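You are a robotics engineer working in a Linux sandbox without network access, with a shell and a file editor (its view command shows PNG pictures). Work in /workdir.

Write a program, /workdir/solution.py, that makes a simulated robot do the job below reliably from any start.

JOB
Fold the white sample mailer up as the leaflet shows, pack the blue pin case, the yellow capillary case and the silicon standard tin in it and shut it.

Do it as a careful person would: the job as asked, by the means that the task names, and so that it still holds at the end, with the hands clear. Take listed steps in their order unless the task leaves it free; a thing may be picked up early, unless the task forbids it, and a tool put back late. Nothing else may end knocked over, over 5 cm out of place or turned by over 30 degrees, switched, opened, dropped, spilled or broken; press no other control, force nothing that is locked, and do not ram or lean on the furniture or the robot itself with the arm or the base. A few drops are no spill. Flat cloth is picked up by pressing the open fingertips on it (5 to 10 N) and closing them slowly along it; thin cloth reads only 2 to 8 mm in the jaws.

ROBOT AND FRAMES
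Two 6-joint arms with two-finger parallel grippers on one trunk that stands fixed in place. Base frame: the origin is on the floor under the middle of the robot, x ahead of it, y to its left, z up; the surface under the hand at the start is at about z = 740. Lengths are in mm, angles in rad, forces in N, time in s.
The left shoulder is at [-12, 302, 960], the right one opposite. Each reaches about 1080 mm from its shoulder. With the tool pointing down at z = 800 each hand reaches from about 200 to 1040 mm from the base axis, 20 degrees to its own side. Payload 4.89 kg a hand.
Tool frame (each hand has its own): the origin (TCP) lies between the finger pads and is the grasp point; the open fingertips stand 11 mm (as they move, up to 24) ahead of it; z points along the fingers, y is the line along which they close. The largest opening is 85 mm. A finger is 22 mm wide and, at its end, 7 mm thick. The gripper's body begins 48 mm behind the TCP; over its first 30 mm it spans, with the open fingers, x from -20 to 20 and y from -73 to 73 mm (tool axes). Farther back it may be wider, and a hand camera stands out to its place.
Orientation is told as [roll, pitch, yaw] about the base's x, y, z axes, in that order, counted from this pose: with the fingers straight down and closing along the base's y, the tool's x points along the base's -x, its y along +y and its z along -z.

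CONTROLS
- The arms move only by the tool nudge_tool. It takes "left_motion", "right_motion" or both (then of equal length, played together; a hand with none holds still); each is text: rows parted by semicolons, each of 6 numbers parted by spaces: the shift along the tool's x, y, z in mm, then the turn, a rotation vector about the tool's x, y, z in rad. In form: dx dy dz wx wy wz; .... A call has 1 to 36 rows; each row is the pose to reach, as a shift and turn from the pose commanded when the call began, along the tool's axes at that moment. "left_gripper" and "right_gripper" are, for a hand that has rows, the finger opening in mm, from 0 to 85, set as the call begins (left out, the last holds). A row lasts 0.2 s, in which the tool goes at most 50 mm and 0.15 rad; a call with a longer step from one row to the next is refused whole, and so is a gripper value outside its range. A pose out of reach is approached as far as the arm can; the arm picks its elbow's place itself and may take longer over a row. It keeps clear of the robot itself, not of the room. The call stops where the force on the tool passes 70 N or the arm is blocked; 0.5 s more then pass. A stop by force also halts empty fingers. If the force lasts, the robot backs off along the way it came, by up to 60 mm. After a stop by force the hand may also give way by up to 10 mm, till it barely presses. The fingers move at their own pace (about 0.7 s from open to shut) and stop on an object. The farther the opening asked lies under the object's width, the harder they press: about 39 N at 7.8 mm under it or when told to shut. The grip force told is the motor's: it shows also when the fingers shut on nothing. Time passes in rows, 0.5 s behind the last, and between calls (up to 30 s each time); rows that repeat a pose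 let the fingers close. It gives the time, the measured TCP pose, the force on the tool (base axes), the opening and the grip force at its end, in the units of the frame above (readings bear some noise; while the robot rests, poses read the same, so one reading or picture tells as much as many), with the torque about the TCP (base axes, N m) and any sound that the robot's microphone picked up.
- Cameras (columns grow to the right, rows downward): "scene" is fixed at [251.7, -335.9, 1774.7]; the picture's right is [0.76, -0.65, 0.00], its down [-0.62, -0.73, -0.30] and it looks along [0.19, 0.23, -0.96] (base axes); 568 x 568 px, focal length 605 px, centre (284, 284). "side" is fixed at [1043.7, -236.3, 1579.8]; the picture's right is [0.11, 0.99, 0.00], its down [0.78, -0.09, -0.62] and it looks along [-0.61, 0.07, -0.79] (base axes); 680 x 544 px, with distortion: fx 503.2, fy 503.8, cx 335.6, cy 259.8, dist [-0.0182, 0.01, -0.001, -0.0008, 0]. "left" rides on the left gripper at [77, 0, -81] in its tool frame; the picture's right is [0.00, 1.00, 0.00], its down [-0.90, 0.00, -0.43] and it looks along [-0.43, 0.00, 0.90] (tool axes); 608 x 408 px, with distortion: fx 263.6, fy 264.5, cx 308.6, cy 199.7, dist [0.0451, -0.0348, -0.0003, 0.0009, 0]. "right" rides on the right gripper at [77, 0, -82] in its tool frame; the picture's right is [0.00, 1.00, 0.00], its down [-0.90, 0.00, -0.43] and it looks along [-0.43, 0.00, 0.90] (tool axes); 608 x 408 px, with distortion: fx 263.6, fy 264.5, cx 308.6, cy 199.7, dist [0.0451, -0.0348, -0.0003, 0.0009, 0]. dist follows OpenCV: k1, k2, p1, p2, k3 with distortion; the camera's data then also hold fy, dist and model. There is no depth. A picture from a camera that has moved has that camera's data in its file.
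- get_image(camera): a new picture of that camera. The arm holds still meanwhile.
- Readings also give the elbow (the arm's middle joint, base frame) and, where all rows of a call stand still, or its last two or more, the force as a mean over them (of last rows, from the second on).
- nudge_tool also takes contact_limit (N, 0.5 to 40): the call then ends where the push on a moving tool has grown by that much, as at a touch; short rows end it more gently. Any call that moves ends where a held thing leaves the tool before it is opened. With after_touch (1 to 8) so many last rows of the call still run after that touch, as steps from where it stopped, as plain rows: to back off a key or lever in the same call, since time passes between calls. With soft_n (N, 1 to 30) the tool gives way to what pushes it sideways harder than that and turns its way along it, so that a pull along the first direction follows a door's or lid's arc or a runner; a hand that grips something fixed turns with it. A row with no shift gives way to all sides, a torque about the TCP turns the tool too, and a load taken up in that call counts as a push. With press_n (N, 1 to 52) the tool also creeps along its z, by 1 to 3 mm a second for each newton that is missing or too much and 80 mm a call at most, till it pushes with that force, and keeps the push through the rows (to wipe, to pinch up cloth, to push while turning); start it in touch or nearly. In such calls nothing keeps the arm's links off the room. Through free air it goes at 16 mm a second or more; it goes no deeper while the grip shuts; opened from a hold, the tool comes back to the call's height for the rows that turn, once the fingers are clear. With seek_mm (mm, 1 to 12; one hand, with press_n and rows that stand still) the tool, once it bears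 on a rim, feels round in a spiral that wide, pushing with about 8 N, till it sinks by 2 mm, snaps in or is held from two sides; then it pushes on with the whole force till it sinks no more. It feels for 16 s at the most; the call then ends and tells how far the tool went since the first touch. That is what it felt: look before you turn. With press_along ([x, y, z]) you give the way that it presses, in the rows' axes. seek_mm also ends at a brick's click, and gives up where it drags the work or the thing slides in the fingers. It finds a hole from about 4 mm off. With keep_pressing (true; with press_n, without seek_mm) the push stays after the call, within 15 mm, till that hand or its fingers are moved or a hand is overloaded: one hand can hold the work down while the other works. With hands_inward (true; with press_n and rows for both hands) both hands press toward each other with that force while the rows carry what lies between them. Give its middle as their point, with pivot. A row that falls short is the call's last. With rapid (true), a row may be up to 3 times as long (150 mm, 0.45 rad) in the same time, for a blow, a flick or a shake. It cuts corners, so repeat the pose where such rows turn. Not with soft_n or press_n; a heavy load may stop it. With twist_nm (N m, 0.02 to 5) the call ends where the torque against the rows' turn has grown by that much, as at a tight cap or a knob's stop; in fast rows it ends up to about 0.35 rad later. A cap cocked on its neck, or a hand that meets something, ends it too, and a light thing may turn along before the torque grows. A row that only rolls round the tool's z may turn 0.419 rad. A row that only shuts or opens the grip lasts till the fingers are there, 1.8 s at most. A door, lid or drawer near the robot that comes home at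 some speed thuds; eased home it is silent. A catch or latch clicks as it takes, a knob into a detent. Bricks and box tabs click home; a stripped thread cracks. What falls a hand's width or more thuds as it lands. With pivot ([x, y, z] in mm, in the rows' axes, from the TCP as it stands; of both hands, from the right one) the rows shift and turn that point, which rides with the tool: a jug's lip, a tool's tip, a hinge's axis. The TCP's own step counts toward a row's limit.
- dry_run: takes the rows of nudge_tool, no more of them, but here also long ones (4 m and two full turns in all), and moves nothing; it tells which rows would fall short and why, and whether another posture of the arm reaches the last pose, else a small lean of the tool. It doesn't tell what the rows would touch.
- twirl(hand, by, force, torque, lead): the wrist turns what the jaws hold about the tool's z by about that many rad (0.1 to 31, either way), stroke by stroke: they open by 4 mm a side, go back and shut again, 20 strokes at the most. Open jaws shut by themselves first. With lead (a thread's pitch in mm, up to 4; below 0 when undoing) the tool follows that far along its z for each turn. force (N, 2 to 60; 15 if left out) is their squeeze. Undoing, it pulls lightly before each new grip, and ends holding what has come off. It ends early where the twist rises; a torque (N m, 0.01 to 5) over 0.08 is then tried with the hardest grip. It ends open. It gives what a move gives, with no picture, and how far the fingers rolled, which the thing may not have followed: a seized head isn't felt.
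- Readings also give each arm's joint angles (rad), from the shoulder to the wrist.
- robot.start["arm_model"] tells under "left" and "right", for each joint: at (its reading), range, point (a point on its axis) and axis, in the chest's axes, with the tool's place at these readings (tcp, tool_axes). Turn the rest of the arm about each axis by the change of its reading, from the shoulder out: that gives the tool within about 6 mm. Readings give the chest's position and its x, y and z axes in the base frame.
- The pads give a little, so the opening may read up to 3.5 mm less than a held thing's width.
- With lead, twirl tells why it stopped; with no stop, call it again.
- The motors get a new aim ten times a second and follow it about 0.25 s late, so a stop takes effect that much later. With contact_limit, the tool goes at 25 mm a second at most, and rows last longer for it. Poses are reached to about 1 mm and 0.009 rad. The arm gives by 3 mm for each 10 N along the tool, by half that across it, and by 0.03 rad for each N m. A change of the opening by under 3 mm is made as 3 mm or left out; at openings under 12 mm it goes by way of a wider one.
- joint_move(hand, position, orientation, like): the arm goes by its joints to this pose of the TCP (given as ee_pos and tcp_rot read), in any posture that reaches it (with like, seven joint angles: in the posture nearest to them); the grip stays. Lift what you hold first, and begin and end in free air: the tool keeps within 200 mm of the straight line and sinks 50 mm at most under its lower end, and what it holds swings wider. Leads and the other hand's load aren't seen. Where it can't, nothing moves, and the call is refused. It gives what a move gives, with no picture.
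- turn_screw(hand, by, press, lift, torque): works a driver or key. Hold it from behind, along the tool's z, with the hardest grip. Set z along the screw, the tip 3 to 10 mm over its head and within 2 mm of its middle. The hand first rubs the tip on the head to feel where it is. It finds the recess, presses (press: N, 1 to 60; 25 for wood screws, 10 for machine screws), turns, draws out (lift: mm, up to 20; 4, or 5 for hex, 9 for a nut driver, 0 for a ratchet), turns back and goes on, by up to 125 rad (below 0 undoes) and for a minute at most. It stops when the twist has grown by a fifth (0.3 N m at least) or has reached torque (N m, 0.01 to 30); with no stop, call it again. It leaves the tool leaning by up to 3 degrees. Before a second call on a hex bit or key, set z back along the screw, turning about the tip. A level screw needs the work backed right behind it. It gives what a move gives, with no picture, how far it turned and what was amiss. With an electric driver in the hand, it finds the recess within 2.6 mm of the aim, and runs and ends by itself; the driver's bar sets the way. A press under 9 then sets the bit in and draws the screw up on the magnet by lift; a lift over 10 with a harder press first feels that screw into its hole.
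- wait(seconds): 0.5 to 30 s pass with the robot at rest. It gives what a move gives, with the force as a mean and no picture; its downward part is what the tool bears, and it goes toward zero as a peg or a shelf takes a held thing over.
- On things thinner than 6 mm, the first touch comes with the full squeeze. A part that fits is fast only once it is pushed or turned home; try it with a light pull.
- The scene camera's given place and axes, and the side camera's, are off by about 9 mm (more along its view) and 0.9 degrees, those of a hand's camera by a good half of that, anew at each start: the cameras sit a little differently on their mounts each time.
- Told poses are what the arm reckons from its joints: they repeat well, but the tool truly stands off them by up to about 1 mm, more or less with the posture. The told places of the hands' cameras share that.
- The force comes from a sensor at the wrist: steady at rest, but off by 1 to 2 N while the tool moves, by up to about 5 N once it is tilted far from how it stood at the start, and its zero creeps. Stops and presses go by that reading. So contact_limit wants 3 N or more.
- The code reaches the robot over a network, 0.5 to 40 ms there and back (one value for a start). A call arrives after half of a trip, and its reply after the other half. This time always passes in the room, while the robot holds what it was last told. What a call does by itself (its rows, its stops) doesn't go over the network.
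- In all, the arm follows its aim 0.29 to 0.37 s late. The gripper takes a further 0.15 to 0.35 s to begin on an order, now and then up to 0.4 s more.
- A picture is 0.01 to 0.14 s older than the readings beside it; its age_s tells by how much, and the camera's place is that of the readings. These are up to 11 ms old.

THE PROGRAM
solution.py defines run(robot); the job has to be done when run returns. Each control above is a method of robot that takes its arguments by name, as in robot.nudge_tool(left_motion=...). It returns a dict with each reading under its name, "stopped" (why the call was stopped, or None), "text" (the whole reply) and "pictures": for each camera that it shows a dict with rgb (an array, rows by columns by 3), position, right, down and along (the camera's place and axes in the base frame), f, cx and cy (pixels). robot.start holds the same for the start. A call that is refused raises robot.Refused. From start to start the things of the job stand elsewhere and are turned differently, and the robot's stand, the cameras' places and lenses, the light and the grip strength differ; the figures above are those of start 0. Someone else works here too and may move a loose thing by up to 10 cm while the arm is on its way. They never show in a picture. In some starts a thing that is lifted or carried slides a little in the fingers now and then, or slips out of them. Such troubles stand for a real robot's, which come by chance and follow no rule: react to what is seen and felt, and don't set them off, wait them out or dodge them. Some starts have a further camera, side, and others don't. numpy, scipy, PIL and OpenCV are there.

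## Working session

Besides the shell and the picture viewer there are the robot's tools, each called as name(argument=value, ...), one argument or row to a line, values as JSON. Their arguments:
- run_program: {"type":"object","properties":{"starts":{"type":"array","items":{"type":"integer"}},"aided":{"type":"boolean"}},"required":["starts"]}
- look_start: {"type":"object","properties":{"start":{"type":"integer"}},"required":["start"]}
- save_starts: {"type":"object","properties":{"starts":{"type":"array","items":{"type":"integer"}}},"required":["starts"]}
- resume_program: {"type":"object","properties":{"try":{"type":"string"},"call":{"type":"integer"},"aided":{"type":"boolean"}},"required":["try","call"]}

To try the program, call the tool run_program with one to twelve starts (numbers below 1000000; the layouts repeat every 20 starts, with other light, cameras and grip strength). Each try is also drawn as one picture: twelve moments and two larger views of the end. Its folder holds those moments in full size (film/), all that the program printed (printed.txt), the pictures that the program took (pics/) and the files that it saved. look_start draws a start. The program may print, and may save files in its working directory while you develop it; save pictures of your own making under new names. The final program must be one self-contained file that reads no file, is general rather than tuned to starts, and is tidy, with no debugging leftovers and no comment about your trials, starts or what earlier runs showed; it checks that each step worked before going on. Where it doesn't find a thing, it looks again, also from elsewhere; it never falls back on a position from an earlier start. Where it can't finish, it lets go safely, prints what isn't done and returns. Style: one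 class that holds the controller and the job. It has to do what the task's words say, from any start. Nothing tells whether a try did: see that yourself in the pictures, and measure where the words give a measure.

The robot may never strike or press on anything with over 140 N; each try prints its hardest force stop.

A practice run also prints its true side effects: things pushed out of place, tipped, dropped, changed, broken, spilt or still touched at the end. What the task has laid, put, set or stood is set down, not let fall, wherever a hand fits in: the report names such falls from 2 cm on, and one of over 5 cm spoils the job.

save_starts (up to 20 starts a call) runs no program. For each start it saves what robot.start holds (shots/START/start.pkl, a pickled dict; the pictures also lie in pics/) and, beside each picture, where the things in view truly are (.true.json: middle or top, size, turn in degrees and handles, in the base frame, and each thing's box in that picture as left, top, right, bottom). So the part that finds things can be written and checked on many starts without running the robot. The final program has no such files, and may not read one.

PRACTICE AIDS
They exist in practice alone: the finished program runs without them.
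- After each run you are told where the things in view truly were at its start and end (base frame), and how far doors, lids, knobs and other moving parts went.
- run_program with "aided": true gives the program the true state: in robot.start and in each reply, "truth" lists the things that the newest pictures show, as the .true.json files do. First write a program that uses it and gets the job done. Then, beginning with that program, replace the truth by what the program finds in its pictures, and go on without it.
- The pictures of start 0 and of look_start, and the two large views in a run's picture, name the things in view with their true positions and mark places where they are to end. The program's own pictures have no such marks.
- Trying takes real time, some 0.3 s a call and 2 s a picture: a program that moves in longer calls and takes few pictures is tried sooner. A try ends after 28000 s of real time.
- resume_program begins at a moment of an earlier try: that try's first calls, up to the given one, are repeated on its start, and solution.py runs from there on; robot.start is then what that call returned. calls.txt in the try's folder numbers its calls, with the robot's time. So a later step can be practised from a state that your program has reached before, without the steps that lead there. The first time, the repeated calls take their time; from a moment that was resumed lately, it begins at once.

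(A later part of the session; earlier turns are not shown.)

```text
truly, at the start (base frame, mm): white sample mailer middle [478.0, 28.0, 741.0], turned -83.0 degrees; blue pin case middle [473.0, -436.0, 756.0], turned 150.0 degrees; white sample mailer inside top [482.0, 29.0, 743.0], turned -83.0 degrees; yellow capillary case middle [513.0, -367.0, 756.0], turned 150.0 degrees; silicon standard tin middle [529.0, 352.0, 756.0], turned 81.0 degrees; lint-free cloth middle [716.0, -598.0, 851.0], its own corners [[811.0, -662.0, 851.0], [781.0, -508.0, 852.0], [626.0, -536.0, 853.0], [657.0, -690.0, 851.0]], 100% lying open; white sample mailer left lid wing middle [634.0, 149.0, 741.0], turned to 0.0 degrees (shut 90.0, open 0.0); white sample mailer left back ear middle [549.0, 145.0, 741.0], turned to 0.0 degrees (shut 90.0, open 0.0); white sample mailer lid middle [646.0, 48.0, 741.0], turned to -0.0 degrees (shut 90.0, open 0.0); white sample mailer tuck flap middle [726.0, 57.0, 741.0], turned to -0.0 degrees (shut 90.0, open 0.0); white sample mailer back wall middle [563.0, 38.0, 741.0], turned to -0.0 degrees (shut 90.0, open 0.0); sponge middle [910.0, -600.0, 866.0]; dispatch board middle [495.0, -397.0, 744.0], turned 150.0 degrees; white sample mailer left outer wall middle [464.0, 150.0, 741.0], turned to -0.0 degrees (shut 90.0, open 0.0); white sample mailer left wall top middle [460.0, 187.0, 741.0], turned to -0.0 degrees (shut 90.0, open 0.0); white sample mailer left inner wall middle [456.0, 223.0, 741.0], turned to -0.0 degrees (shut 90.0, open 0.0)
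truly, at the end (base frame, mm): white sample mailer middle [435.0, -1.0, 741.0], turned -87.0 degrees; blue pin case middle [439.0, 0.0, 751.0], turned -178.0 degrees; white sample mailer inside top [439.0, -1.0, 743.0], turned -87.0 degrees; yellow capillary case middle [411.0, -4.0, 767.0], turned 93.0 degrees; silicon standard tin middle [459.0, 1.0, 767.0], turned 84.0 degrees; white sample mailer left wall top middle [431.0, 84.0, 809.0], turned to 93.1 degrees (shut 90.0, open 0.0); white sample mailer right wall top middle [440.0, -86.0, 809.0], turned to 93.6 degrees (shut 90.0, open 0.0); white sample mailer right lid wing middle [440.0, -75.0, 784.0], turned to 96.1 degrees (shut 90.0, open 0.0); white sample mailer left outer wall middle [430.0, 87.0, 776.0], turned to 89.6 degrees (shut 90.0, open 0.0); white sample mailer right outer wall middle [440.0, -90.0, 776.0], turned to 89.6 degrees (shut 90.0, open 0.0); white sample mailer left lid wing middle [433.0, 73.0, 784.0], turned to 96.8 degrees (shut 90.0, open 0.0); white sample mailer right front ear middle [411.0, -88.0, 774.0], turned to 89.5 degrees (shut 90.0, open 0.0); white sample mailer left front ear middle [402.0, 82.0, 774.0], turned to 89.5 degrees (shut 90.0, open 0.0); white sample mailer right inner wall middle [439.0, -82.0, 776.0], turned to 85.8 degrees (shut 90.0, open 0.0); white sample mailer left inner wall middle [431.0, 80.0, 776.0], turned to 86.3 degrees (shut 90.0, open 0.0); white sample mailer left back ear middle [459.0, 85.0, 774.0], turned to 89.5 degrees (shut 90.0, open 0.0)
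truly, parts that move: white sample mailer left lid wing turns from 90 (shut) to 0 (open) degrees: 0 at the start, 0 to 170 on the way, 96.8 at the end; white sample mailer left back ear turns from 90 (shut) to 0 (open) degrees: 0 at the start, -12.9 to 150.7 on the way, 89.5 at the end; white sample mailer lid turns from 90 (shut) to 0 (open) degrees: -0 at the start, -48.9 to 90.2 on the way, 90.2 at the end; white sample mailer tuck flap turns from 90 (shut) to 0 (open) degrees: -0 at the start, -4.3 to 111.9 on the way, 89.5 at the end; white sample mailer back wall turns from 90 (shut) to 0 (open) degrees: -0 at the start, -0 to 142.4 on the way, 91.1 at the end; white sample mailer left outer wall turns from 90 (shut) to 0 (open) degrees: -0 at the start, -0.1 to 90.4 on the way, 89.6 at the end; white sample mailer left wall top turns from 90 (shut) to 0 (open) degrees: -0 at the start, -0.4 to 100.2 on the way, 93.1 at the end; white sample mailer left inner wall turns from 90 (shut) to 0 (open) degrees: -0 at the start, -0 to 109.3 on the way, 86.3 at the end
The mailer is folded, packed and shut.

start 310: the program ran to its end; ended at 939 s after 375 calls; force stops 0; side effects: none; picture: runs/066_start310/film.png
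truly, at the start (base frame, mm): white sample mailer middle [415.0, 96.0, 741.0], turned -73.0 degrees; blue pin case middle [552.0, -273.0, 756.0], turned -80.0 degrees; white sample mailer inside top [419.0, 97.0, 743.0], turned -73.0 degrees; yellow capillary case middle [473.0, -287.0, 756.0], turned -80.0 degrees; silicon standard tin middle [475.0, 379.0, 756.0], turned 92.0 degrees; white sample mailer left lid wing middle [547.0, 243.0, 741.0], turned to 0.0 degrees (shut 90.0, open 0.0); white sample mailer right inner wall middle [472.0, -92.0, 741.0], turned to -0.0 degrees (shut 90.0, open 0.0); white sample mailer right wall top middle [461.0, -57.0, 741.0], turned to -0.0 degrees (shut 90.0, open 0.0); dispatch board middle [507.0, -281.0, 744.0], turned -80.0 degrees; white sample mailer tuck flap middle [654.0, 169.0, 741.0], turned to -0.0 degrees (shut 90.0, open 0.0); standards board middle [485.0, 379.0, 744.0], turned 92.0 degrees; white sample mailer right outer wall middle [450.0, -21.0, 741.0], turned to -0.0 degrees (shut 90.0, open 0.0); blue lab t-shirt middle [827.0, 388.0, 788.0], its own corners (two of the hem, then the upper outer ends) [[819.0, 482.0, 748.0], [847.0, 378.0, 746.0], [698.0, 468.0, 756.0], [887.0, 458.0, 745.0]], the middle of its top edge [795.0, 277.0, 748.0], 12% lying open; laundry basket middle [805.0, 380.0, 785.0], turned 180.0 degrees; white sample mailer lid middle [577.0, 145.0, 741.0], turned to -0.0 degrees (shut 90.0, open 0.0); white sample mailer right back ear middle [526.0, 18.0, 741.0], turned to 0.0 degrees (shut 90.0, open 0.0)
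truly, at the end (base frame, mm): white sample mailer middle [411.0, 17.0, 741.0], turned -89.0 degrees; blue pin case middle [415.0, 17.0, 751.0], turned 1.0 degrees; white sample mailer inside top [415.0, 17.0, 743.0], turned -89.0 degrees; yellow capillary case middle [387.0, 17.0, 767.0], turned -89.0 degrees; silicon standard tin middle [434.0, 19.0, 767.0], turned 93.0 degrees; white sample mailer left wall top middle [409.0, 102.0, 809.0], turned to 93.0 degrees (shut 90.0, open 0.0); white sample mailer right wall top middle [412.0, -68.0, 809.0], turned to 93.6 degrees (shut 90.0, open 0.0); white sample mailer right lid wing middle [413.0, -57.0, 784.0], turned to 95.4 degrees (shut 90.0, open 0.0); white sample mailer left lid wing middle [410.0, 91.0, 785.0], turned to 97.4 degrees (shut 90.0, open 0.0); white sample mailer right outer wall middle [412.0, -71.0, 776.0], turned to 89.6 degrees (shut 90.0, open 0.0); white sample mailer left outer wall middle [409.0, 106.0, 776.0], turned to 89.6 degrees (shut 90.0, open 0.0); white sample mailer right front ear middle [383.0, -68.0, 774.0], turned to 89.5 degrees (shut 90.0, open 0.0); white sample mailer left front ear middle [380.0, 102.0, 774.0], turned to 89.5 degrees (shut 90.0, open 0.0); white sample mailer left inner wall middle [409.0, 99.0, 776.0], turned to 86.4 degrees (shut 90.0, open 0.0); white sample mailer right inner wall middle [412.0, -64.0, 776.0], turned to 85.8 degrees (shut 90.0, open 0.0); white sample mailer left back ear middle [437.0, 103.0, 774.0], turned to 89.5 degrees (shut 90.0, open 0.0)
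truly, parts that move: white sample mailer left lid wing turns from 90 (shut) to 0 (open) degrees: 0 at the start, 0 to 171.1 on the way, 97.4 at the end; white sample mailer right inner wall turns from 90 (shut) to 0 (open) degrees: -0 at the start, -0 to 109.4 on the way, 85.8 at the end; white sample mailer right wall top turns from 90 (shut) to 0 (open) degrees: -0 at the start, -0 to 98.5 on the way, 93.6 at the end; white sample mailer tuck flap turns from 90 (shut) to 0 (open) degrees: -0 at the start, -4.3 to 113.4 on the way, 90.4 at the end; white sample mailer right outer wall turns from 90 (shut) to 0 (open) degrees: -0 at the start, -0 to 90.4 on the way, 89.6 at the end; white sample mailer lid turns from 90 (shut) to 0 (open) degrees: -0 at the start, -49 to 89.3 on the way, 89.3 at the end; white sample mailer right back ear turns from 90 (shut) to 0 (open) degrees: 0 at the start, -12.5 to 152.6 on the way, 89.5 at the end; white sample mailer left outer wall turns from 90 (shut) to 0 (open) degrees: -0 at the start, -0.1 to 90.4 on the way, 89.6 at the end
The mailer is folded, packed and shut.

start 313: the program ran to its end; ended at 953 s after 374 calls; force stops 0; side effects: none; picture: runs/066_start313/film.png
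truly, at the start (base frame, mm): white sample mailer middle [406.0, 83.0, 741.0], turned -140.0 degrees; blue pin case middle [484.0, -327.0, 756.0], turned 114.0 degrees; white sample mailer inside top [409.0, 80.0, 743.0], turned -140.0 degrees; yellow capillary case middle [557.0, -295.0, 756.0], turned 114.0 degrees; silicon standard tin middle [499.0, 331.0, 756.0], turned -151.0 degrees; blue lab t-shirt middle [777.0, 338.0, 788.0], its own corners (two of the hem, then the upper outer ends) [[769.0, 432.0, 748.0], [797.0, 328.0, 746.0], [648.0, 418.0, 756.0], [837.0, 408.0, 745.0]], the middle of its top edge [745.0, 227.0, 748.0], 12% lying open; laundry basket middle [755.0, 330.0, 785.0], turned 180.0 degrees; white sample mailer tuck flap middle [566.0, -109.0, 741.0], turned to -0.0 degrees (shut 90.0, open 0.0); white sample mailer left inner wall middle [557.0, 208.0, 741.0], turned to -0.0 degrees (shut 90.0, open 0.0); white sample mailer right lid wing middle [436.0, -112.0, 741.0], turned to 0.0 degrees (shut 90.0, open 0.0); dispatch board middle [525.0, -309.0, 744.0], turned 114.0 degrees; white sample mailer lid middle [515.0, -47.0, 741.0], turned to -0.0 degrees (shut 90.0, open 0.0); white sample mailer left wall top middle [529.0, 185.0, 741.0], turned to -0.0 degrees (shut 90.0, open 0.0); standards board middle [494.0, 340.0, 744.0], turned -151.0 degrees; white sample mailer right back ear middle [377.0, -50.0, 741.0], turned to 0.0 degrees (shut 90.0, open 0.0); white sample mailer left outer wall middle [500.0, 161.0, 741.0], turned to -0.0 degrees (shut 90.0, open 0.0)
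truly, at the end (base frame, mm): white sample mailer middle [429.0, -8.0, 741.0], turned -93.0 degrees; blue pin case middle [432.0, -8.0, 751.0], turned 177.0 degrees; white sample mailer inside top [433.0, -9.0, 743.0], turned -93.0 degrees; yellow capillary case middle [405.0, -6.0, 767.0], turned 87.0 degrees; silicon standard tin middle [454.0, -10.0, 767.0], turned -155.0 degrees; white sample mailer right wall top middle [425.0, -93.0, 809.0], turned to 93.5 degrees (shut 90.0, open 0.0); white sample mailer left wall top middle [434.0, 77.0, 809.0], turned to 93.0 degrees (shut 90.0, open 0.0); white sample mailer right lid wing middle [427.0, -83.0, 784.0], turned to 95.2 degrees (shut 90.0, open 0.0); white sample mailer right outer wall middle [425.0, -97.0, 776.0], turned to 89.6 degrees (shut 90.0, open 0.0); white sample mailer left lid wing middle [435.0, 66.0, 784.0], turned to 96.7 degrees (shut 90.0, open 0.0); white sample mailer left outer wall middle [434.0, 80.0, 776.0], turned to 89.6 degrees (shut 90.0, open 0.0); white sample mailer left front ear middle [405.0, 78.0, 774.0], turned to 89.5 degrees (shut 90.0, open 0.0); white sample mailer right front ear middle [396.0, -92.0, 774.0], turned to 89.5 degrees (shut 90.0, open 0.0); white sample mailer right inner wall middle [425.0, -90.0, 776.0], turned to 85.9 degrees (shut 90.0, open 0.0); white sample mailer left inner wall middle [434.0, 73.0, 776.0], turned to 86.4 degrees (shut 90.0, open 0.0); white sample mailer right back ear middle [453.0, -95.0, 774.0], turned to 89.5 degrees (shut 90.0, open 0.0)
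truly, parts that move: white sample mailer tuck flap turns from 90 (shut) to 0 (open) degrees: -0 at the start, -4.3 to 109.3 on the way, 89.7 at the end; white sample mailer left inner wall turns from 90 (shut) to 0 (open) degrees: -0 at the start, -0 to 109.2 on the way, 86.4 at the end; white sample mailer right lid wing turns from 90 (shut) to 0 (open) degrees: 0 at the start, -1.5 to 170.6 on the way, 95.2 at the end; white sample mailer lid turns from 90 (shut) to 0 (open) degrees: -0 at the start, -49 to 90 on the way, 90 at the end; white sample mailer left wall top turns from 90 (shut) to 0 (open) degrees: -0 at the start, -0.4 to 100.2 on the way, 93 at the end; white sample mailer right back ear turns from 90 (shut) to 0 (open) degrees: 0 at the start, -21 to 152.2 on the way, 89.5 at the end; white sample mailer left outer wall turns from 90 (shut) to 0 (open) degrees: -0 at the start, -0 to 90.4 on the way, 89.6 at the end; white sample mailer left front ear turns from 90 (shut) to 0 (open) degrees: -0 at the start, -19.4 to 162.6 on the way, 89.5 at the end
The mailer is folded, packed and shut.

start 314: the program ran to its end; ended at 945 s after 378 calls; force stops 0; side effects: none; picture: runs/066_start314/film.png
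truly, at the start (base frame, mm): white sample mailer middle [479.0, -8.0, 742.0], turned -88.0 degrees; blue pin case middle [658.0, -265.0, 756.0], turned -70.0 degrees; white sample mailer inside top [483.0, -8.0, 743.0], turned -88.0 degrees; yellow capillary case middle [583.0, -292.0, 756.0], turned -70.0 degrees; silicon standard tin middle [572.0, 364.0, 756.0], turned 114.0 degrees; lint-free cloth middle [716.0, -548.0, 851.0], its own corners [[811.0, -612.0, 851.0], [781.0, -458.0, 852.0], [626.0, -486.0, 853.0], [657.0, -640.0, 851.0]], 100% lying open; standards board middle [581.0, 368.0, 744.0], turned 114.0 degrees; dispatch board middle [616.0, -280.0, 744.0], turned -70.0 degrees; white sample mailer left lid wing middle [645.0, 99.0, 742.0], turned to 0.0 degrees (shut 90.0, open 0.0); white sample mailer left back ear middle [560.0, 102.0, 742.0], turned to 0.0 degrees (shut 90.0, open 0.0); white sample mailer left inner wall middle [474.0, 188.0, 742.0], turned to -0.0 degrees (shut 90.0, open 0.0); blue lab t-shirt middle [877.0, 388.0, 788.0], its own corners (two of the hem, then the upper outer ends) [[869.0, 482.0, 748.0], [897.0, 378.0, 746.0], [748.0, 468.0, 756.0], [937.0, 458.0, 745.0]], the middle of its top edge [845.0, 277.0, 748.0], 12% lying open; laundry basket middle [855.0, 380.0, 785.0], turned 180.0 degrees; white sample mailer left wall top middle [475.0, 152.0, 742.0], turned to -0.0 degrees (shut 90.0, open 0.0); white sample mailer left outer wall middle [476.0, 114.0, 742.0], turned to 0.0 degrees (shut 90.0, open 0.0); mailer leaflet middle [865.0, 6.0, 873.0], turned -97.0 degrees
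truly, at the end (base frame, mm): white sample mailer middle [435.0, -4.0, 741.0], turned -88.0 degrees; blue pin case middle [437.0, -5.0, 751.0], turned 2.0 degrees; white sample mailer inside top [439.0, -4.0, 743.0], turned -88.0 degrees; yellow capillary case middle [412.0, -6.0, 767.0], turned -88.0 degrees; silicon standard tin middle [459.0, -4.0, 767.0], turned 116.0 degrees; white sample mailer left wall top middle [432.0, 81.0, 809.0], turned to 93.1 degrees (shut 90.0, open 0.0); white sample mailer right wall top middle [438.0, -89.0, 809.0], turned to 92.0 degrees (shut 90.0, open 0.0); white sample mailer left lid wing middle [433.0, 70.0, 784.0], turned to 95.4 degrees (shut 90.0, open 0.0); white sample mailer left outer wall middle [431.0, 84.0, 776.0], turned to 89.6 degrees (shut 90.0, open 0.0); white sample mailer right lid wing middle [439.0, -79.0, 784.0], turned to 94.6 degrees (shut 90.0, open 0.0); white sample mailer right outer wall middle [438.0, -93.0, 776.0], turned to 89.6 degrees (shut 90.0, open 0.0); white sample mailer right front ear middle [409.0, -90.0, 774.0], turned to 89.5 degrees (shut 90.0, open 0.0); white sample mailer left front ear middle [402.0, 80.0, 774.0], turned to 89.4 degrees (shut 90.0, open 0.0); white sample mailer left inner wall middle [432.0, 77.0, 776.0], turned to 86.3 degrees (shut 90.0, open 0.0); white sample mailer right inner wall middle [438.0, -86.0, 776.0], turned to 87.4 degrees (shut 90.0, open 0.0); white sample mailer left back ear middle [460.0, 82.0, 774.0], turned to 89.5 degrees (shut 90.0, open 0.0)
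truly, parts that move: white sample mailer left lid wing turns from 90 (shut) to 0 (open) degrees: 0 at the start, 0 to 170.5 on the way, 95.4 at the end; white sample mailer left back ear turns from 90 (shut) to 0 (open) degrees: 0 at the start, -12.1 to 154.1 on the way, 89.5 at the end; white sample mailer left inner wall turns from 90 (shut) to 0 (open) degrees: -0 at the start, -0 to 109.3 on the way, 86.3 at the end; white sample mailer left wall top turns from 90 (shut) to 0 (open) degrees: -0 at the start, -0.4 to 98.2 on the way, 93.1 at the end; white sample mailer left outer wall turns from 90 (shut) to 0 (open) degrees: 0 at the start, -0.1 to 90.4 on the way, 89.6 at the end; white sample mailer right inner wall turns from 90 (shut) to 0 (open) degrees: -0 at the start, -0 to 109.4 on the way, 87.4 at the end; white sample mailer right wall top turns from 90 (shut) to 0 (open) degrees: -0 at the start, -0 to 98.4 on the way, 92 at the end; white sample mailer right front ear turns from 90 (shut) to 0 (open) degrees: -0 at the start, -19.3 to 156.2 on the way, 89.5 at the end
The mailer is folded, packed and shut.

start 317: the program ran to its end; ended at 931 s after 376 calls; force stops 0; side effects: none; picture: runs/066_start317/film.png
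truly, at the start (base frame, mm): white sample mailer middle [441.0, 76.0, 741.0], turned -113.0 degrees; blue pin case middle [441.0, -288.0, 756.0], turned -19.0 degrees; white sample mailer inside top [445.0, 74.0, 743.0], turned -113.0 degrees; yellow capillary case middle [416.0, -364.0, 756.0], turned -19.0 degrees; silicon standard tin middle [561.0, 352.0, 756.0], turned -119.0 degrees; white sample mailer right lid wing middle [556.0, -85.0, 741.0], turned to 0.0 degrees (shut 90.0, open 0.0); dispatch board middle [427.0, -331.0, 744.0], turned -19.0 degrees; mailer leaflet middle [823.0, -58.0, 873.0], turned -103.0 degrees; lint-free cloth middle [666.0, -548.0, 851.0], its own corners [[761.0, -612.0, 851.0], [731.0, -458.0, 852.0], [576.0, -486.0, 853.0], [607.0, -640.0, 851.0]], 100% lying open; white sample mailer left back ear middle [561.0, 141.0, 741.0], turned to 0.0 degrees (shut 90.0, open 0.0); white sample mailer left inner wall middle [520.0, 256.0, 741.0], turned to -0.0 degrees (shut 90.0, open 0.0); white sample mailer left wall top middle [505.0, 222.0, 741.0], turned to -0.0 degrees (shut 90.0, open 0.0); white sample mailer tuck flap middle [670.0, -24.0, 741.0], turned to -0.0 degrees (shut 90.0, open 0.0); white sample mailer left outer wall middle [490.0, 188.0, 741.0], turned to -0.0 degrees (shut 90.0, open 0.0); white sample mailer right back ear middle [475.0, -57.0, 741.0], turned to 0.0 degrees (shut 90.0, open 0.0); white sample mailer left lid wing middle [637.0, 102.0, 741.0], turned to 0.0 degrees (shut 90.0, open 0.0)
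truly, at the end (base frame, mm): white sample mailer middle [435.0, 4.0, 741.0], turned -87.0 degrees; blue pin case middle [439.0, 4.0, 751.0], turned 3.0 degrees; white sample mailer inside top [439.0, 4.0, 743.0], turned -87.0 degrees; yellow capillary case middle [413.0, 5.0, 767.0], turned -87.0 degrees; silicon standard tin middle [457.0, 6.0, 767.0], turned -116.0 degrees; white sample mailer left wall top middle [431.0, 89.0, 809.0], turned to 93.2 degrees (shut 90.0, open 0.0); white sample mailer right wall top middle [439.0, -81.0, 809.0], turned to 93.5 degrees (shut 90.0, open 0.0); white sample mailer left lid wing middle [433.0, 79.0, 784.0], turned to 95.2 degrees (shut 90.0, open 0.0); white sample mailer left outer wall middle [431.0, 93.0, 776.0], turned to 89.6 degrees (shut 90.0, open 0.0); white sample mailer right lid wing middle [440.0, -70.0, 784.0], turned to 96.1 degrees (shut 90.0, open 0.0); white sample mailer right outer wall middle [439.0, -84.0, 776.0], turned to 89.6 degrees (shut 90.0, open 0.0); white sample mailer right front ear middle [410.0, -82.0, 774.0], turned to 89.5 degrees (shut 90.0, open 0.0); white sample mailer left front ear middle [402.0, 88.0, 774.0], turned to 89.4 degrees (shut 90.0, open 0.0); white sample mailer left inner wall middle [431.0, 85.0, 776.0], turned to 86.2 degrees (shut 90.0, open 0.0); white sample mailer right inner wall middle [439.0, -77.0, 776.0], turned to 85.8 degrees (shut 90.0, open 0.0); white sample mailer left back ear middle [459.0, 91.0, 774.0], turned to 89.5 degrees (shut 90.0, open 0.0)
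truly, parts that move: white sample mailer right lid wing turns from 90 (shut) to 0 (open) degrees: 0 at the start, -1.4 to 172 on the way, 96.1 at the end; white sample mailer left back ear turns from 90 (shut) to 0 (open) degrees: 0 at the start, -14.4 to 154.2 on the way, 89.5 at the end; white sample mailer left inner wall turns from 90 (shut) to 0 (open) degrees: -0 at the start, -0 to 109.4 on the way, 86.2 at the end; white sample mailer left wall top turns from 90 (shut) to 0 (open) degrees: -0 at the start, -0.5 to 99.7 on the way, 93.2 at the end; white sample mailer tuck flap turns from 90 (shut) to 0 (open) degrees: -0 at the start, -4.5 to 110.9 on the way, 89.7 at the end; white sample mailer left outer wall turns from 90 (shut) to 0 (open) degrees: -0 at the start, -0.1 to 90.4 on the way, 89.6 at the end; white sample mailer right back ear turns from 90 (shut) to 0 (open) degrees: 0 at the start, -14.4 to 152.8 on the way, 89.5 at the end; white sample mailer left lid wing turns from 90 (shut) to 0 (open) degrees: 0 at the start, -1.5 to 170.1 on the way, 95.2 at the end
The mailer is folded, packed and shut.

start 322: the program ran to its end; ended at 1029 s after 405 calls; force stops 0; side effects: none; picture: runs/066_start322/film.png
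truly, at the start (base frame, mm): white sample mailer middle [476.0, -45.0, 741.0], turned -74.0 degrees; blue pin case middle [587.0, -496.0, 756.0], turned -137.0 degrees; white sample mailer inside top [480.0, -44.0, 743.0], turned -74.0 degrees; yellow capillary case middle [532.0, -437.0, 756.0], turned -137.0 degrees; silicon standard tin middle [564.0, 225.0, 756.0], turned 144.0 degrees; dispatch board middle [556.0, -463.0, 744.0], turned -137.0 degrees; white sample mailer left lid wing middle [610.0, 99.0, 741.0], turned to 0.0 degrees (shut 90.0, open 0.0); white sample mailer left back ear middle [527.0, 81.0, 741.0], turned to 0.0 degrees (shut 90.0, open 0.0); white sample mailer lid middle [639.0, 1.0, 741.0], turned to -0.0 degrees (shut 90.0, open 0.0); white sample mailer back wall middle [558.0, -22.0, 741.0], turned to -0.0 degrees (shut 90.0, open 0.0); white sample mailer tuck flap middle [716.0, 23.0, 741.0], turned to -0.0 degrees (shut 90.0, open 0.0); lint-free cloth middle [716.0, -698.0, 851.0], its own corners [[811.0, -762.0, 851.0], [781.0, -608.0, 852.0], [626.0, -636.0, 853.0], [657.0, -790.0, 851.0]], 100% lying open; white sample mailer left outer wall middle [442.0, 73.0, 741.0], turned to -0.0 degrees (shut 90.0, open 0.0); standards board middle [570.0, 233.0, 744.0], turned 144.0 degrees; white sample mailer left wall top middle [432.0, 109.0, 741.0], turned to -0.0 degrees (shut 90.0, open 0.0); white sample mailer right lid wing middle [666.0, -97.0, 741.0], turned to 0.0 degrees (shut 90.0, open 0.0)
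truly, at the end (base frame, mm): white sample mailer middle [433.0, -4.0, 741.0], turned -88.0 degrees; blue pin case middle [437.0, -4.0, 751.0], turned -178.0 degrees; white sample mailer inside top [437.0, -3.0, 743.0], turned -88.0 degrees; yellow capillary case middle [410.0, -6.0, 767.0], turned 92.0 degrees; silicon standard tin middle [457.0, -3.0, 767.0], turned 146.0 degrees; white sample mailer right wall top middle [437.0, -89.0, 809.0], turned to 91.9 degrees (shut 90.0, open 0.0); white sample mailer left wall top middle [430.0, 81.0, 809.0], turned to 93.1 degrees (shut 90.0, open 0.0); white sample mailer left lid wing middle [431.0, 72.0, 784.0], turned to 94.0 degrees (shut 90.0, open 0.0); white sample mailer right lid wing middle [437.0, -78.0, 784.0], turned to 96.8 degrees (shut 90.0, open 0.0); white sample mailer right outer wall middle [437.0, -92.0, 776.0], turned to 89.6 degrees (shut 90.0, open 0.0); white sample mailer left outer wall middle [430.0, 85.0, 776.0], turned to 89.6 degrees (shut 90.0, open 0.0); white sample mailer right front ear middle [407.0, -90.0, 774.0], turned to 89.5 degrees (shut 90.0, open 0.0); white sample mailer left front ear middle [401.0, 80.0, 774.0], turned to 89.5 degrees (shut 90.0, open 0.0); white sample mailer right inner wall middle [436.0, -85.0, 776.0], turned to 87.5 degrees (shut 90.0, open 0.0); white sample mailer left inner wall middle [430.0, 78.0, 776.0], turned to 86.3 degrees (shut 90.0, open 0.0); white sample mailer left back ear middle [458.0, 83.0, 774.0], turned to 89.5 degrees (shut 90.0, open 0.0)
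truly, parts that move: white sample mailer left lid wing turns from 90 (shut) to 0 (open) degrees: 0 at the start, 0 to 168.1 on the way, 94 at the end; white sample mailer left back ear turns from 90 (shut) to 0 (open) degrees: 0 at the start, -12.9 to 152.6 on the way, 89.5 at the end; white sample mailer lid turns from 90 (shut) to 0 (open) degrees: -0 at the start, -49.2 to 89.6 on the way, 89.6 at the end; white sample mailer back wall turns from 90 (shut) to 0 (open) degrees: -0 at the start, -0 to 142.4 on the way, 91 at the end; white sample mailer tuck flap turns from 90 (shut) to 0 (open) degrees: -0 at the start, -4.3 to 113.1 on the way, 90.1 at the end; white sample mailer left outer wall turns from 90 (shut) to 0 (open) degrees: -0 at the start, -0.4 to 90.4 on the way, 89.6 at the end; white sample mailer left wall top turns from 90 (shut) to 0 (open) degrees: -0 at the start, -0.4 to 100.2 on the way, 93.1 at the end; white sample mailer right lid wing turns from 90 (shut) to 0 (open) degrees: 0 at the start, -1.6 to 170.1 on the way, 96.8 at the end
Trying again: something was in the way to the blue pin case.
The mailer is folded, packed and shut.

start 332: the program ran to its end; ended at 978 s after 395 calls; force stops 0; side effects: none; picture: runs/066_start332/film.png
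truly, at the start (base frame, mm): white sample mailer middle [466.0, 17.0, 741.0], turned -90.0 degrees; blue pin case middle [616.0, -293.0, 756.0], turned -92.0 degrees; white sample mailer inside top [470.0, 17.0, 743.0], turned -90.0 degrees; yellow capillary case middle [536.0, -290.0, 756.0], turned -92.0 degrees; silicon standard tin middle [590.0, 328.0, 756.0], turned 141.0 degrees; dispatch board middle [571.0, -291.0, 744.0], turned -92.0 degrees; standards board middle [597.0, 336.0, 744.0], turned 141.0 degrees; white sample mailer right lid wing middle [636.0, -84.0, 741.0], turned to 0.0 degrees (shut 90.0, open 0.0); white sample mailer right inner wall middle [468.0, -179.0, 741.0], turned to -0.0 degrees (shut 90.0, open 0.0); white sample mailer right back ear middle [551.0, -90.0, 741.0], turned to 0.0 degrees (shut 90.0, open 0.0); white sample mailer right wall top middle [468.0, -143.0, 741.0], turned to -0.0 degrees (shut 90.0, open 0.0); white sample mailer left lid wing middle [634.0, 120.0, 741.0], turned to 0.0 degrees (shut 90.0, open 0.0); lint-free cloth middle [716.0, -548.0, 851.0], its own corners [[811.0, -612.0, 851.0], [781.0, -458.0, 852.0], [626.0, -486.0, 853.0], [657.0, -640.0, 851.0]], 100% lying open; white sample mailer left back ear middle [549.0, 125.0, 741.0], turned to 0.0 degrees (shut 90.0, open 0.0); white sample mailer left inner wall middle [464.0, 213.0, 741.0], turned to -0.0 degrees (shut 90.0, open 0.0); white sample mailer left wall top middle [465.0, 177.0, 741.0], turned to -0.0 degrees (shut 90.0, open 0.0)
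truly, at the end (base frame, mm): white sample mailer middle [433.0, 18.0, 741.0], turned -88.0 degrees; blue pin case middle [437.0, 19.0, 751.0], turned 3.0 degrees; white sample mailer inside top [437.0, 18.0, 743.0], turned -88.0 degrees; yellow capillary case middle [410.0, 16.0, 767.0], turned -87.0 degrees; silicon standard tin middle [456.0, 20.0, 767.0], turned 144.0 degrees; white sample mailer left wall top middle [429.0, 103.0, 809.0], turned to 93.2 degrees (shut 90.0, open 0.0); white sample mailer right wall top middle [437.0, -67.0, 809.0], turned to 93.5 degrees (shut 90.0, open 0.0); white sample mailer left lid wing middle [431.0, 93.0, 784.0], turned to 95.1 degrees (shut 90.0, open 0.0); white sample mailer left outer wall middle [429.0, 106.0, 776.0], turned to 89.6 degrees (shut 90.0, open 0.0); white sample mailer right lid wing middle [438.0, -56.0, 784.0], turned to 96.3 degrees (shut 90.0, open 0.0); white sample mailer right outer wall middle [437.0, -71.0, 776.0], turned to 89.6 degrees (shut 90.0, open 0.0); white sample mailer right front ear middle [407.0, -68.0, 774.0], turned to 89.5 degrees (shut 90.0, open 0.0); white sample mailer left front ear middle [400.0, 102.0, 774.0], turned to 89.4 degrees (shut 90.0, open 0.0); white sample mailer left inner wall middle [429.0, 99.0, 776.0], turned to 86.2 degrees (shut 90.0, open 0.0); white sample mailer right inner wall middle [436.0, -63.0, 776.0], turned to 85.9 degrees (shut 90.0, open 0.0); white sample mailer left back ear middle [457.0, 104.0, 774.0], turned to 89.5 degrees (shut 90.0, open 0.0)
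truly, parts that move: white sample mailer right lid wing turns from 90 (shut) to 0 (open) degrees: 0 at the start, -1.5 to 172 on the way, 96.3 at the end; white sample mailer right inner wall turns from 90 (shut) to 0 (open) degrees: -0 at the start, -0 to 109.5 on the way, 85.9 at the end; white sample mailer right back ear turns from 90 (shut) to 0 (open) degrees: 0 at the start, -13.4 to 153.8 on the way, 89.5 at the end; white sample mailer right wall top turns from 90 (shut) to 0 (open) degrees: -0 at the start, -0 to 95.5 on the way, 93.5 at the end; white sample mailer left lid wing turns from 90 (shut) to 0 (open) degrees: 0 at the start, 0 to 170.4 on the way, 95.1 at the end; white sample mailer left back ear turns from 90 (shut) to 0 (open) degrees: 0 at the start, -13.4 to 152.1 on the way, 89.5 at the end; white sample mailer left inner wall turns from 90 (shut) to 0 (open) degrees: -0 at the start, -0 to 109.5 on the way, 86.2 at the end; white sample mailer left wall top turns from 90 (shut) to 0 (open) degrees: -0 at the start, -0.4 to 100.3 on the way, 93.2 at the end
Trying again: the front wall's edge slipped off the fingertip.
The mailer is folded, packed and shut.
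```

```bash
cd /workdir; ls runs/066_start304 runs/066_start304/pics | head -30; head -5 runs/066_start304/calls.txt | cut -c1-250; grep -n -i -E "click|thud|stopped" runs/066_start304/calls.txt | cut -c1-200 | head -40; ls runs/066_start304/pics | tr '\n' ' '
```

```text
runs/066_start304:
calls.txt
film
film.png
pics
printed.txt
solution.py

runs/066_start304/pics:
000_left.json
000_left.png
000_right.json
000_right.png
000_scene.json
000_scene.png
000_side.json
000_side.png
002_left.json
002_left.png
003_right.json
003_right.png
007_left.json
007_left.png
010_left.json
010_left.png
012_left.json
012_left.png
015_left.json
015_left.png
019_right.json
1 2.5 s nudge_tool
2 2.5 s get_image
3 2.6 s get_image
4 7.7 s nudge_tool
5 10.9 s nudge_tool
000_left.json 000_left.png 000_right.json 000_right.png 000_scene.json 000_scene.png 000_side.json 000_side.png 002_left.json 002_left.png 003_right.json 003_right.png 007_left.json 007_left.png 010_left.json 010_left.png 012_left.json 012_left.png 015_left.json 015_left.png 019_right.json 019_right.png 021_right.json 021_right.png 024_right.json 024_right.png 026_right.json 026_right.png 032_left.json 032_left.png 037_right.json 037_right.png 055_left.json 055_left.png 056_right.json 056_right.png 060_left.json 060_left.png 065_right.json 065_right.png 076_left.json 076_left.png 077_right.json 077_right.png 080_left.json 080_left.png 096_left.json 096_left.png 097_right.json 097_right.png 100_left.json 100_left.png 116_left.json 116_left.png 117_right.json 117_right.png 120_left.json 120_left.png 135_left.json 135_left.png 136_right.json 136_right.png 140_left.json 140_left.png 143_right.json 143_right.png 149_left.json 149_left.png 150_right.json 150_right.png 154_left.json 154_left.png 157_right.json 157_right.png 166_left.json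 166_left.png 167_right.json 167_right.png 170_left.json 170_left.png 177_left.json 177_left.png 178_right.json 178_right.png 181_left.json 181_left.png 184_right.json 184_right.png 191_right.json 191_right.png 200_left.json 200_left.png 201_right.json 201_right.png 203_right.json 203_right.png 206_left.json 206_left.png 213_left.json 213_left.png 222_left.json 222_left.png 223_right.json 223_right.png 227_right.json 227_right.png 237_left.json 237_left.png 238_right.json 238_right.png 240_left.json 240_left.png 246_right.json 246_right.png 267_left.json 267_left.png 268_right.json 268_right.png 271_left.json 271_left.png 276_right.json 276_right.png 298_left.json 298_left.png 299_right.json 299_right.png 302_left.json 302_left.png 307_right.json 307_right.png 495_left.json 495_left.png 496_right.json 496_right.png 500_left.json 500_left.png 509_left.json 509_left.png 510_right.json 510_right.png 512_right.json 512_right.png 516_left.json 516_left.png 538_left.json 538_left.png 539_right.json 539_right.png 541_right.json 541_right.png 545_left.json 545_left.png 553_left.json 553_left.png 554_right.json 554_right.png 555_left.json 555_left.png 556_right.json 556_right.png 558_right.json 558_right.png 560_right.json 560_right.png 566_left.json 566_left.png 574_left.json 574_left.png 575_right.json 575_right.png 577_left.json 577_left.png 579_left.json 579_left.png 580_right.json 580_right.png 582_right.json 582_right.png 584_right.json 584_right.png 590_left.json 590_left.png 600_left.json 600_left.png 601_right.json 601_right.png 604_left.json 604_left.png 606_left.json 606_left.png 607_right.json 607_right.png 609_left.json 609_left.png 611_left.json 611_left.png 617_right.json 617_right.png 624_left.json 624_left.png 625_right.json 625_right.png 627_left.json 627_left.png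 630_right.json 630_right.png 633_left.json 633_left.png 643_left.json 643_left.png 644_right.json 644_right.png 646_right.json 646_right.png 653_left.json 653_left.png 654_right.json 654_right.png 656_left.json 656_left.png 659_right.json 659_right.png 669_left.json 669_left.png 670_right.json 670_right.png 672_left.json 672_left.png 675_right.json 675_right.png 686_left.json 686_left.png 687_right.json 687_right.png 689_left.json 689_left.png 692_left.json 692_left.png 695_right.json 695_right.png 704_left.json 704_left.png 705_right.json 705_right.png 
```

```bash
cd /workdir; ls runs/066_start305/pics | tr '\n' ' '; echo; ls runs/066_start301/pics | tr '\n' ' '; echo; ls dev
```

```text
000_left.json 000_left.png 000_right.json 000_right.png 000_scene.json 000_scene.png 000_side.json 000_side.png 002_left.json 002_left.png 003_right.json 003_right.png 007_left.json 007_left.png 010_left.json 010_left.png 012_left.json 012_left.png 015_left.json 015_left.png 019_right.json 019_right.png 021_right.json 021_right.png 024_right.json 024_right.png 026_right.json 026_right.png 032_right.json 032_right.png 037_left.json 037_left.png 055_left.json 055_left.png 056_right.json 056_right.png 060_right.json 060_right.png 065_left.json 065_left.png 076_left.json 076_left.png 077_right.json 077_right.png 080_right.json 080_right.png 096_left.json 096_left.png 097_right.json 097_right.png 101_left.json 101_left.png 104_right.json 104_right.png 114_left.json 114_left.png 115_right.json 115_right.png 118_right.json 118_right.png 126_left.json 126_left.png 127_right.json 127_right.png 130_left.json 130_left.png 133_right.json 133_right.png 140_right.json 140_right.png 149_left.json 149_left.png 150_right.json 150_right.png 153_right.json 153_right.png 156_left.json 156_left.png 163_left.json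 163_left.png 172_left.json 172_left.png 173_right.json 173_right.png 177_right.json 177_right.png 187_left.json 187_left.png 188_right.json 188_right.png 191_left.json 191_left.png 196_right.json 196_right.png 219_left.json 219_left.png 220_right.json 220_right.png 224_left.json 224_left.png 234_left.json 234_left.png 235_right.json 235_right.png 237_right.json 237_right.png 241_left.json 241_left.png 264_left.json 264_left.png 265_right.json 265_right.png 267_right.json 267_right.png 271_left.json 271_left.png 279_left.json 279_left.png 280_right.json 280_right.png 281_left.json 281_left.png 282_right.json 282_right.png 284_right.json 284_right.png 287_right.json 287_right.png 293_left.json 293_left.png 300_left.json 300_left.png 301_right.json 301_right.png 304_left.json 304_left.png 306_left.json 306_left.png 307_right.json 307_right.png 309_right.json 309_right.png 311_right.json 311_right.png 317_left.json 317_left.png 328_left.json 328_left.png 329_right.json 329_right.png 331_left.json 331_left.png 333_left.json 333_left.png 334_right.json 334_right.png 336_left.json 336_left.png 338_left.json 338_left.png 345_right.json 345_right.png 352_left.json 352_left.png 353_right.json 353_right.png 355_left.json 355_left.png 358_right.json 358_right.png 362_left.json 362_left.png 371_left.json 371_left.png 372_right.json 372_right.png 374_left.json 374_left.png 377_right.json 377_right.png 387_left.json 387_left.png 388_right.json 388_right.png 390_left.json 390_left.png 393_right.json 393_right.png 405_left.json 405_left.png 406_right.json 406_right.png 409_left.json 409_left.png 412_left.json 412_left.png 415_right.json 415_right.png 423_left.json 423_left.png 424_right.json 424_right.png 427_left.json 427_left.png 430_right.json 430_right.png 438_left.json 438_left.png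 439_right.json 439_right.png 441_left.json 441_left.png 444_right.json 444_right.png 453_left.json 453_left.png 454_right.json 454_right.png 456_left.json 456_left.png 459_right.json 459_right.png 467_left.json 467_left.png 468_right.json 468_right.png 471_left.json 471_left.png 474_right.json 474_right.png 482_left.json 482_left.png 483_right.json 483_right.png 485_left.json 485_left.png 488_right.json 488_right.png 497_left.json 497_left.png 498_right.json 498_right.png 
000_left.json 000_left.png 000_right.json 000_right.png 000_scene.json 000_scene.png 000_side.json 000_side.png 002_left.json 002_left.png 003_right.json 003_right.png 007_left.json 007_left.png 010_left.json 010_left.png 012_left.json 012_left.png 015_left.json 015_left.png 019_right.json 019_right.png 021_right.json 021_right.png 024_right.json 024_right.png 026_right.json 026_right.png 032_right.json 032_right.png 037_left.json 037_left.png 055_left.json 055_left.png 056_right.json 056_right.png 060_right.json 060_right.png 065_left.json 065_left.png 076_left.json 076_left.png 077_right.json 077_right.png 080_right.json 080_right.png 096_left.json 096_left.png 097_right.json 097_right.png 101_left.json 101_left.png 104_right.json 104_right.png 114_left.json 114_left.png 115_right.json 115_right.png 118_right.json 118_right.png 126_left.json 126_left.png 127_right.json 127_right.png 130_left.json 130_left.png 133_right.json 133_right.png 140_right.json 140_right.png 149_left.json 149_left.png 150_right.json 150_right.png 153_right.json 153_right.png 156_left.json 156_left.png 163_left.json 163_left.png 172_left.json 172_left.png 173_right.json 173_right.png 177_right.json 177_right.png 187_left.json 187_left.png 188_right.json 188_right.png 191_left.json 191_left.png 196_right.json 196_right.png 219_left.json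 219_left.png 220_right.json 220_right.png 224_left.json 224_left.png 234_left.json 234_left.png 235_right.json 235_right.png 237_right.json 237_right.png 241_left.json 241_left.png 264_left.json 264_left.png 265_right.json 265_right.png 268_right.json 268_right.png 271_left.json 271_left.png 279_left.json 279_left.png 280_right.json 280_right.png 281_left.json 281_left.png 282_right.json 282_right.png 284_right.json 284_right.png 287_right.json 287_right.png 293_left.json 293_left.png 300_left.json 300_left.png 301_right.json 301_right.png 304_left.json 304_left.png 306_left.json 306_left.png 307_right.json 307_right.png 309_right.json 309_right.png 311_right.json 311_right.png 317_left.json 317_left.png 328_left.json 328_left.png 329_right.json 329_right.png 331_left.json 331_left.png 333_left.json 333_left.png 334_right.json 334_right.png 336_left.json 336_left.png 338_left.json 338_left.png 345_right.json 345_right.png 352_left.json 352_left.png 353_right.json 353_right.png 355_left.json 355_left.png 359_right.json 359_right.png 362_left.json 362_left.png 371_left.json 371_left.png 372_right.json 372_right.png 374_left.json 374_left.png 377_right.json 377_right.png 387_left.json 387_left.png 388_right.json 388_right.png 390_left.json 390_left.png 393_right.json 393_right.png 405_left.json 405_left.png 406_right.json 406_right.png 408_left.json 408_left.png 411_left.json 411_left.png 414_right.json 414_right.png 423_left.json 423_left.png 424_right.json 424_right.png 
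base.py
brief.sh
build.py
core.py
data.py
devrun.py
elbow.py
fake.py
fake2.py
geo.py
itemfalse.py
itemset.pkl
itemset.py
itemshow.py
itemtest.py
lg.sh
mk.sh
opt.py
room.py
sheet.py
smoke.py
src_044
src_052
src_056
src_061
src_064
src_065pre
src_066
steps.py
t1.py
t2.py
t3.py
t4.py
t5.py
tools.py
vh.py
vision.py
vt.py
wrap.py
```

```bash
cd /workdir; cat dev/sheet.py | head -30; cat > dev/sh2.py <<'E'
"""sh2.py RUN out w cols name[:x0,y0,x1,y1] ..."""
import sys,glob
from PIL import Image,ImageDraw
run,out,w,cols=sys.argv[1],sys.argv[2],int(sys.argv[3]),int(sys.argv[4])
d=glob.glob('/workdir/runs/%s*'%run)[0]; ims=[]
for a in sys.argv[5:]:
    n,*c=a.split(':'); f=sorted(glob.glob(d+'/pics/%s*.png'%n))[0]; im=Image.open(f).convert('RGB')
    if c: im=im.crop(tuple(map(int,c[0].split(','))))
    im=im.resize((w,int(im.height*w/im.width)),Image.LANCZOS); ImageDraw.Draw(im).text((3,3),f.split('/')[-1],fill=(255,255,0)); ims.append(im)
h=max(i.height for i in ims); S=Image.new('RGB',(w*cols,h*-(-len(ims)//cols)))
for k,i in enumerate(ims): S.paste(i,(k%cols*w,k//cols*h))
S.save(out)
E
python3 dev/sh2.py 066_start304 /tmp/a.png 400 3 240 246 267 268 271 276 298 299 302 307 495 496; awk '{print $1,$2,$4}' runs/066_start304/calls.txt | sed -n '255,470p' | awk '{printf "%s:%s%s ",$1,$2,($3=="nudge_tool"?"":"("substr($3,1,3)")")}'
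```

```text
import sys,cv2,numpy as np,glob
# sheet.py run name[:x0,y0,x1,y1] ...  -> /tmp/s.png
run=glob.glob('/workdir/runs/'+sys.argv[1]+'*')[0]; ims=[]; H=int(sys.argv[2]); cols=int(sys.argv[3])
for a in sys.argv[4:]:
    n,*c=a.split(':'); f=sorted(glob.glob(f'{run}/pics/{n}*.png'))[0]; im=cv2.imread(f)
    if c: x0,y0,x1,y1=map(int,c[0].split(',')); im=im[y0:y1,x0:x1]
    im=cv2.resize(im,None,fx=H/im.shape[0],fy=H/im.shape[0],interpolation=cv2.INTER_CUBIC); cv2.putText(im,f.split('/')[-1][:-4],(4,14),0,0.5,(0,255,255),1); ims.append(im)
W=max(i.shape[1] for i in ims); ims=[np.pad(i,((0,0),(0,W-i.shape[1]),(0,0))) for i in ims]
while len(ims)%cols: ims.append(ims[0]*0)
cv2.imwrite('/tmp/s.png',np.vstack([np.hstack(ims[k:k+cols]) for k in range(0,len(ims),cols)]))
255:668.4(get) 256:690.6 257:690.6(get) 258:692.9 259:695.2 260:697.0 261:699.1 262:699.1(get) 263:701.8 264:705.4 265:708.7 266:711.8 267:713.0 268:714.7 269:718.7 270:721.0 271:723.7 272:725.6 273:727.2 274:728.8 275:730.3 276:731.6 277:733.4 278:740.0 279:742.0 280:743.8 281:745.6 282:747.5 283:749.2 284:750.9 285:752.7 286:754.3 287:756.1 288:757.8 289:759.5 290:761.3 291:763.0 292:764.7 293:766.6 294:768.2 295:770.0 296:771.8 297:773.6 298:775.2 299:777.0 300:778.7 301:780.4 302:782.1 303:783.9 304:785.7 305:787.4 306:789.1 307:790.9 308:792.6 309:794.4 310:796.1 311:797.8 312:799.5 313:801.8 314:803.4 315:805.2 316:807.0 317:808.7 318:810.7 319:812.4 320:814.1 321:815.8 322:817.5 323:819.2 324:821.0 325:822.8 326:824.4 327:826.0 328:827.8 329:829.7 330:831.4 331:833.1 332:834.8 333:836.5 334:838.2 335:839.9 336:841.7 337:843.4 338:845.0 339:846.8 340:848.5 341:850.2 342:852.0 343:853.5 344:855.4 345:857.1 346:858.8 347:860.7 348:862.3 349:864.1 350:865.8 351:867.6 352:869.3 353:871.0 354:872.8 355:874.5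 356:876.0 357:877.8 358:879.6 359:881.5 360:883.3 361:885.0 362:887.0 363:888.7 364:890.3 365:892.0 366:893.6 367:895.5 368:897.2 369:898.9 370:900.7 371:902.5 372:904.2 373:906.0 374:907.6 375:909.7 376:911.3 377:913.0 378:914.9 379:916.6 380:918.3 381:920.1 382:921.9 383:923.7 384:925.3 385:927.1 386:928.8 387:930.5 388:932.3 389:934.0 390:935.8 391:937.5 392:939.3 393:941.0 394:942.9 395:944.6 396:946.3 397:948.2 398:950.0 399:951.9 400:953.6 401:955.2 402:957.0 403:959.0 404:960.9 405:962.7 406:964.4 407:966.0 408:967.7 409:969.4 410:971.2 411:973.0 412:974.7 413:976.6 414:978.2 415:979.8 416:981.5 417:983.1 418:984.8 419:986.3 420:988.3 421:989.9 422:991.6 423:993.2 424:994.8 425:996.5 426:998.3 427:999.8 428:1001.5 429:1003.2 430:1004.8 431:1006.5 432:1008.2 433:1010.1 434:1012.0 435:1015.0 436:1016.3 437:1017.3 438:1018.5 439:1020.4 440:1022.5 441:1024.1 442:1026.4 443:1026.4(get) 444:1026.5(get) 445:1046.5 446:1049.7 447:1049.8(get) 448:1052.6 449:1054.7 450:1057.9 451:1063.4(wai) 452:1066.7 453:1068.6 454:1070.2 455:1074.8 456:1074.8(get) 457:1074.9(get) 458:1091.1 459:1091.1(get) 460:1093.2 461:1095.2 462:1096.9 463:1096.9(get) 464:1099.5 465:1103.2 466:1106.5 467:1109.5 468:1110.8 469:1112.4 470:1116.5 
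```

View /tmp/a.png

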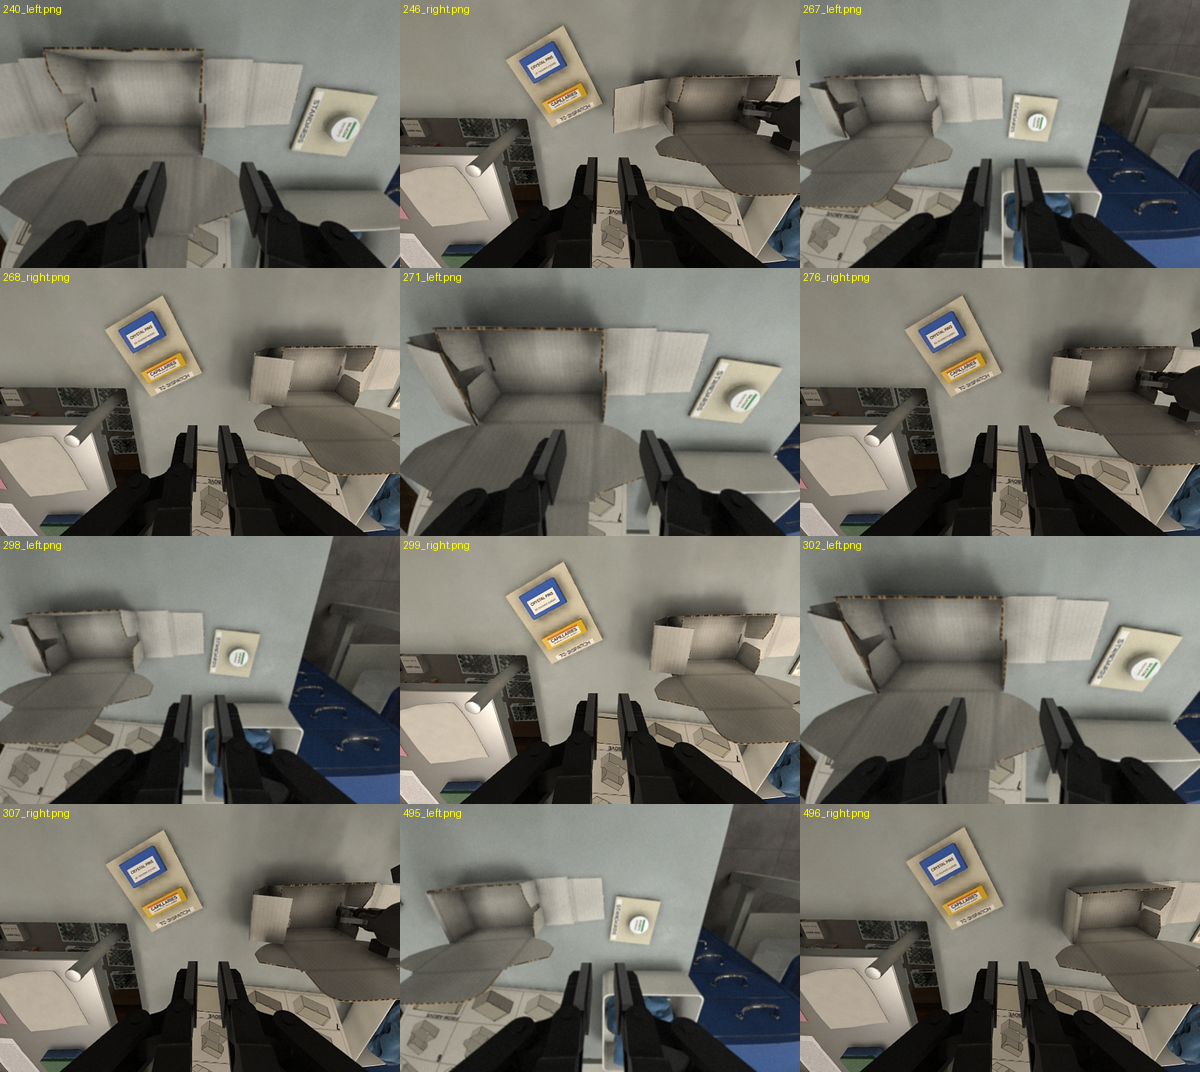

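```bash
cd /workdir; python3 dev/sh2.py 066_start305 /tmp/a.png 400 3 362:150,0,480,260 374:150,0,480,260 390:150,0,480,260 405:0,0,330,260 409:150,0,480,260 412:150,0,480,260 423:0,0,330,260 427:150,0,480,260 497:0,0,330,260
```

```text
(no output)
```

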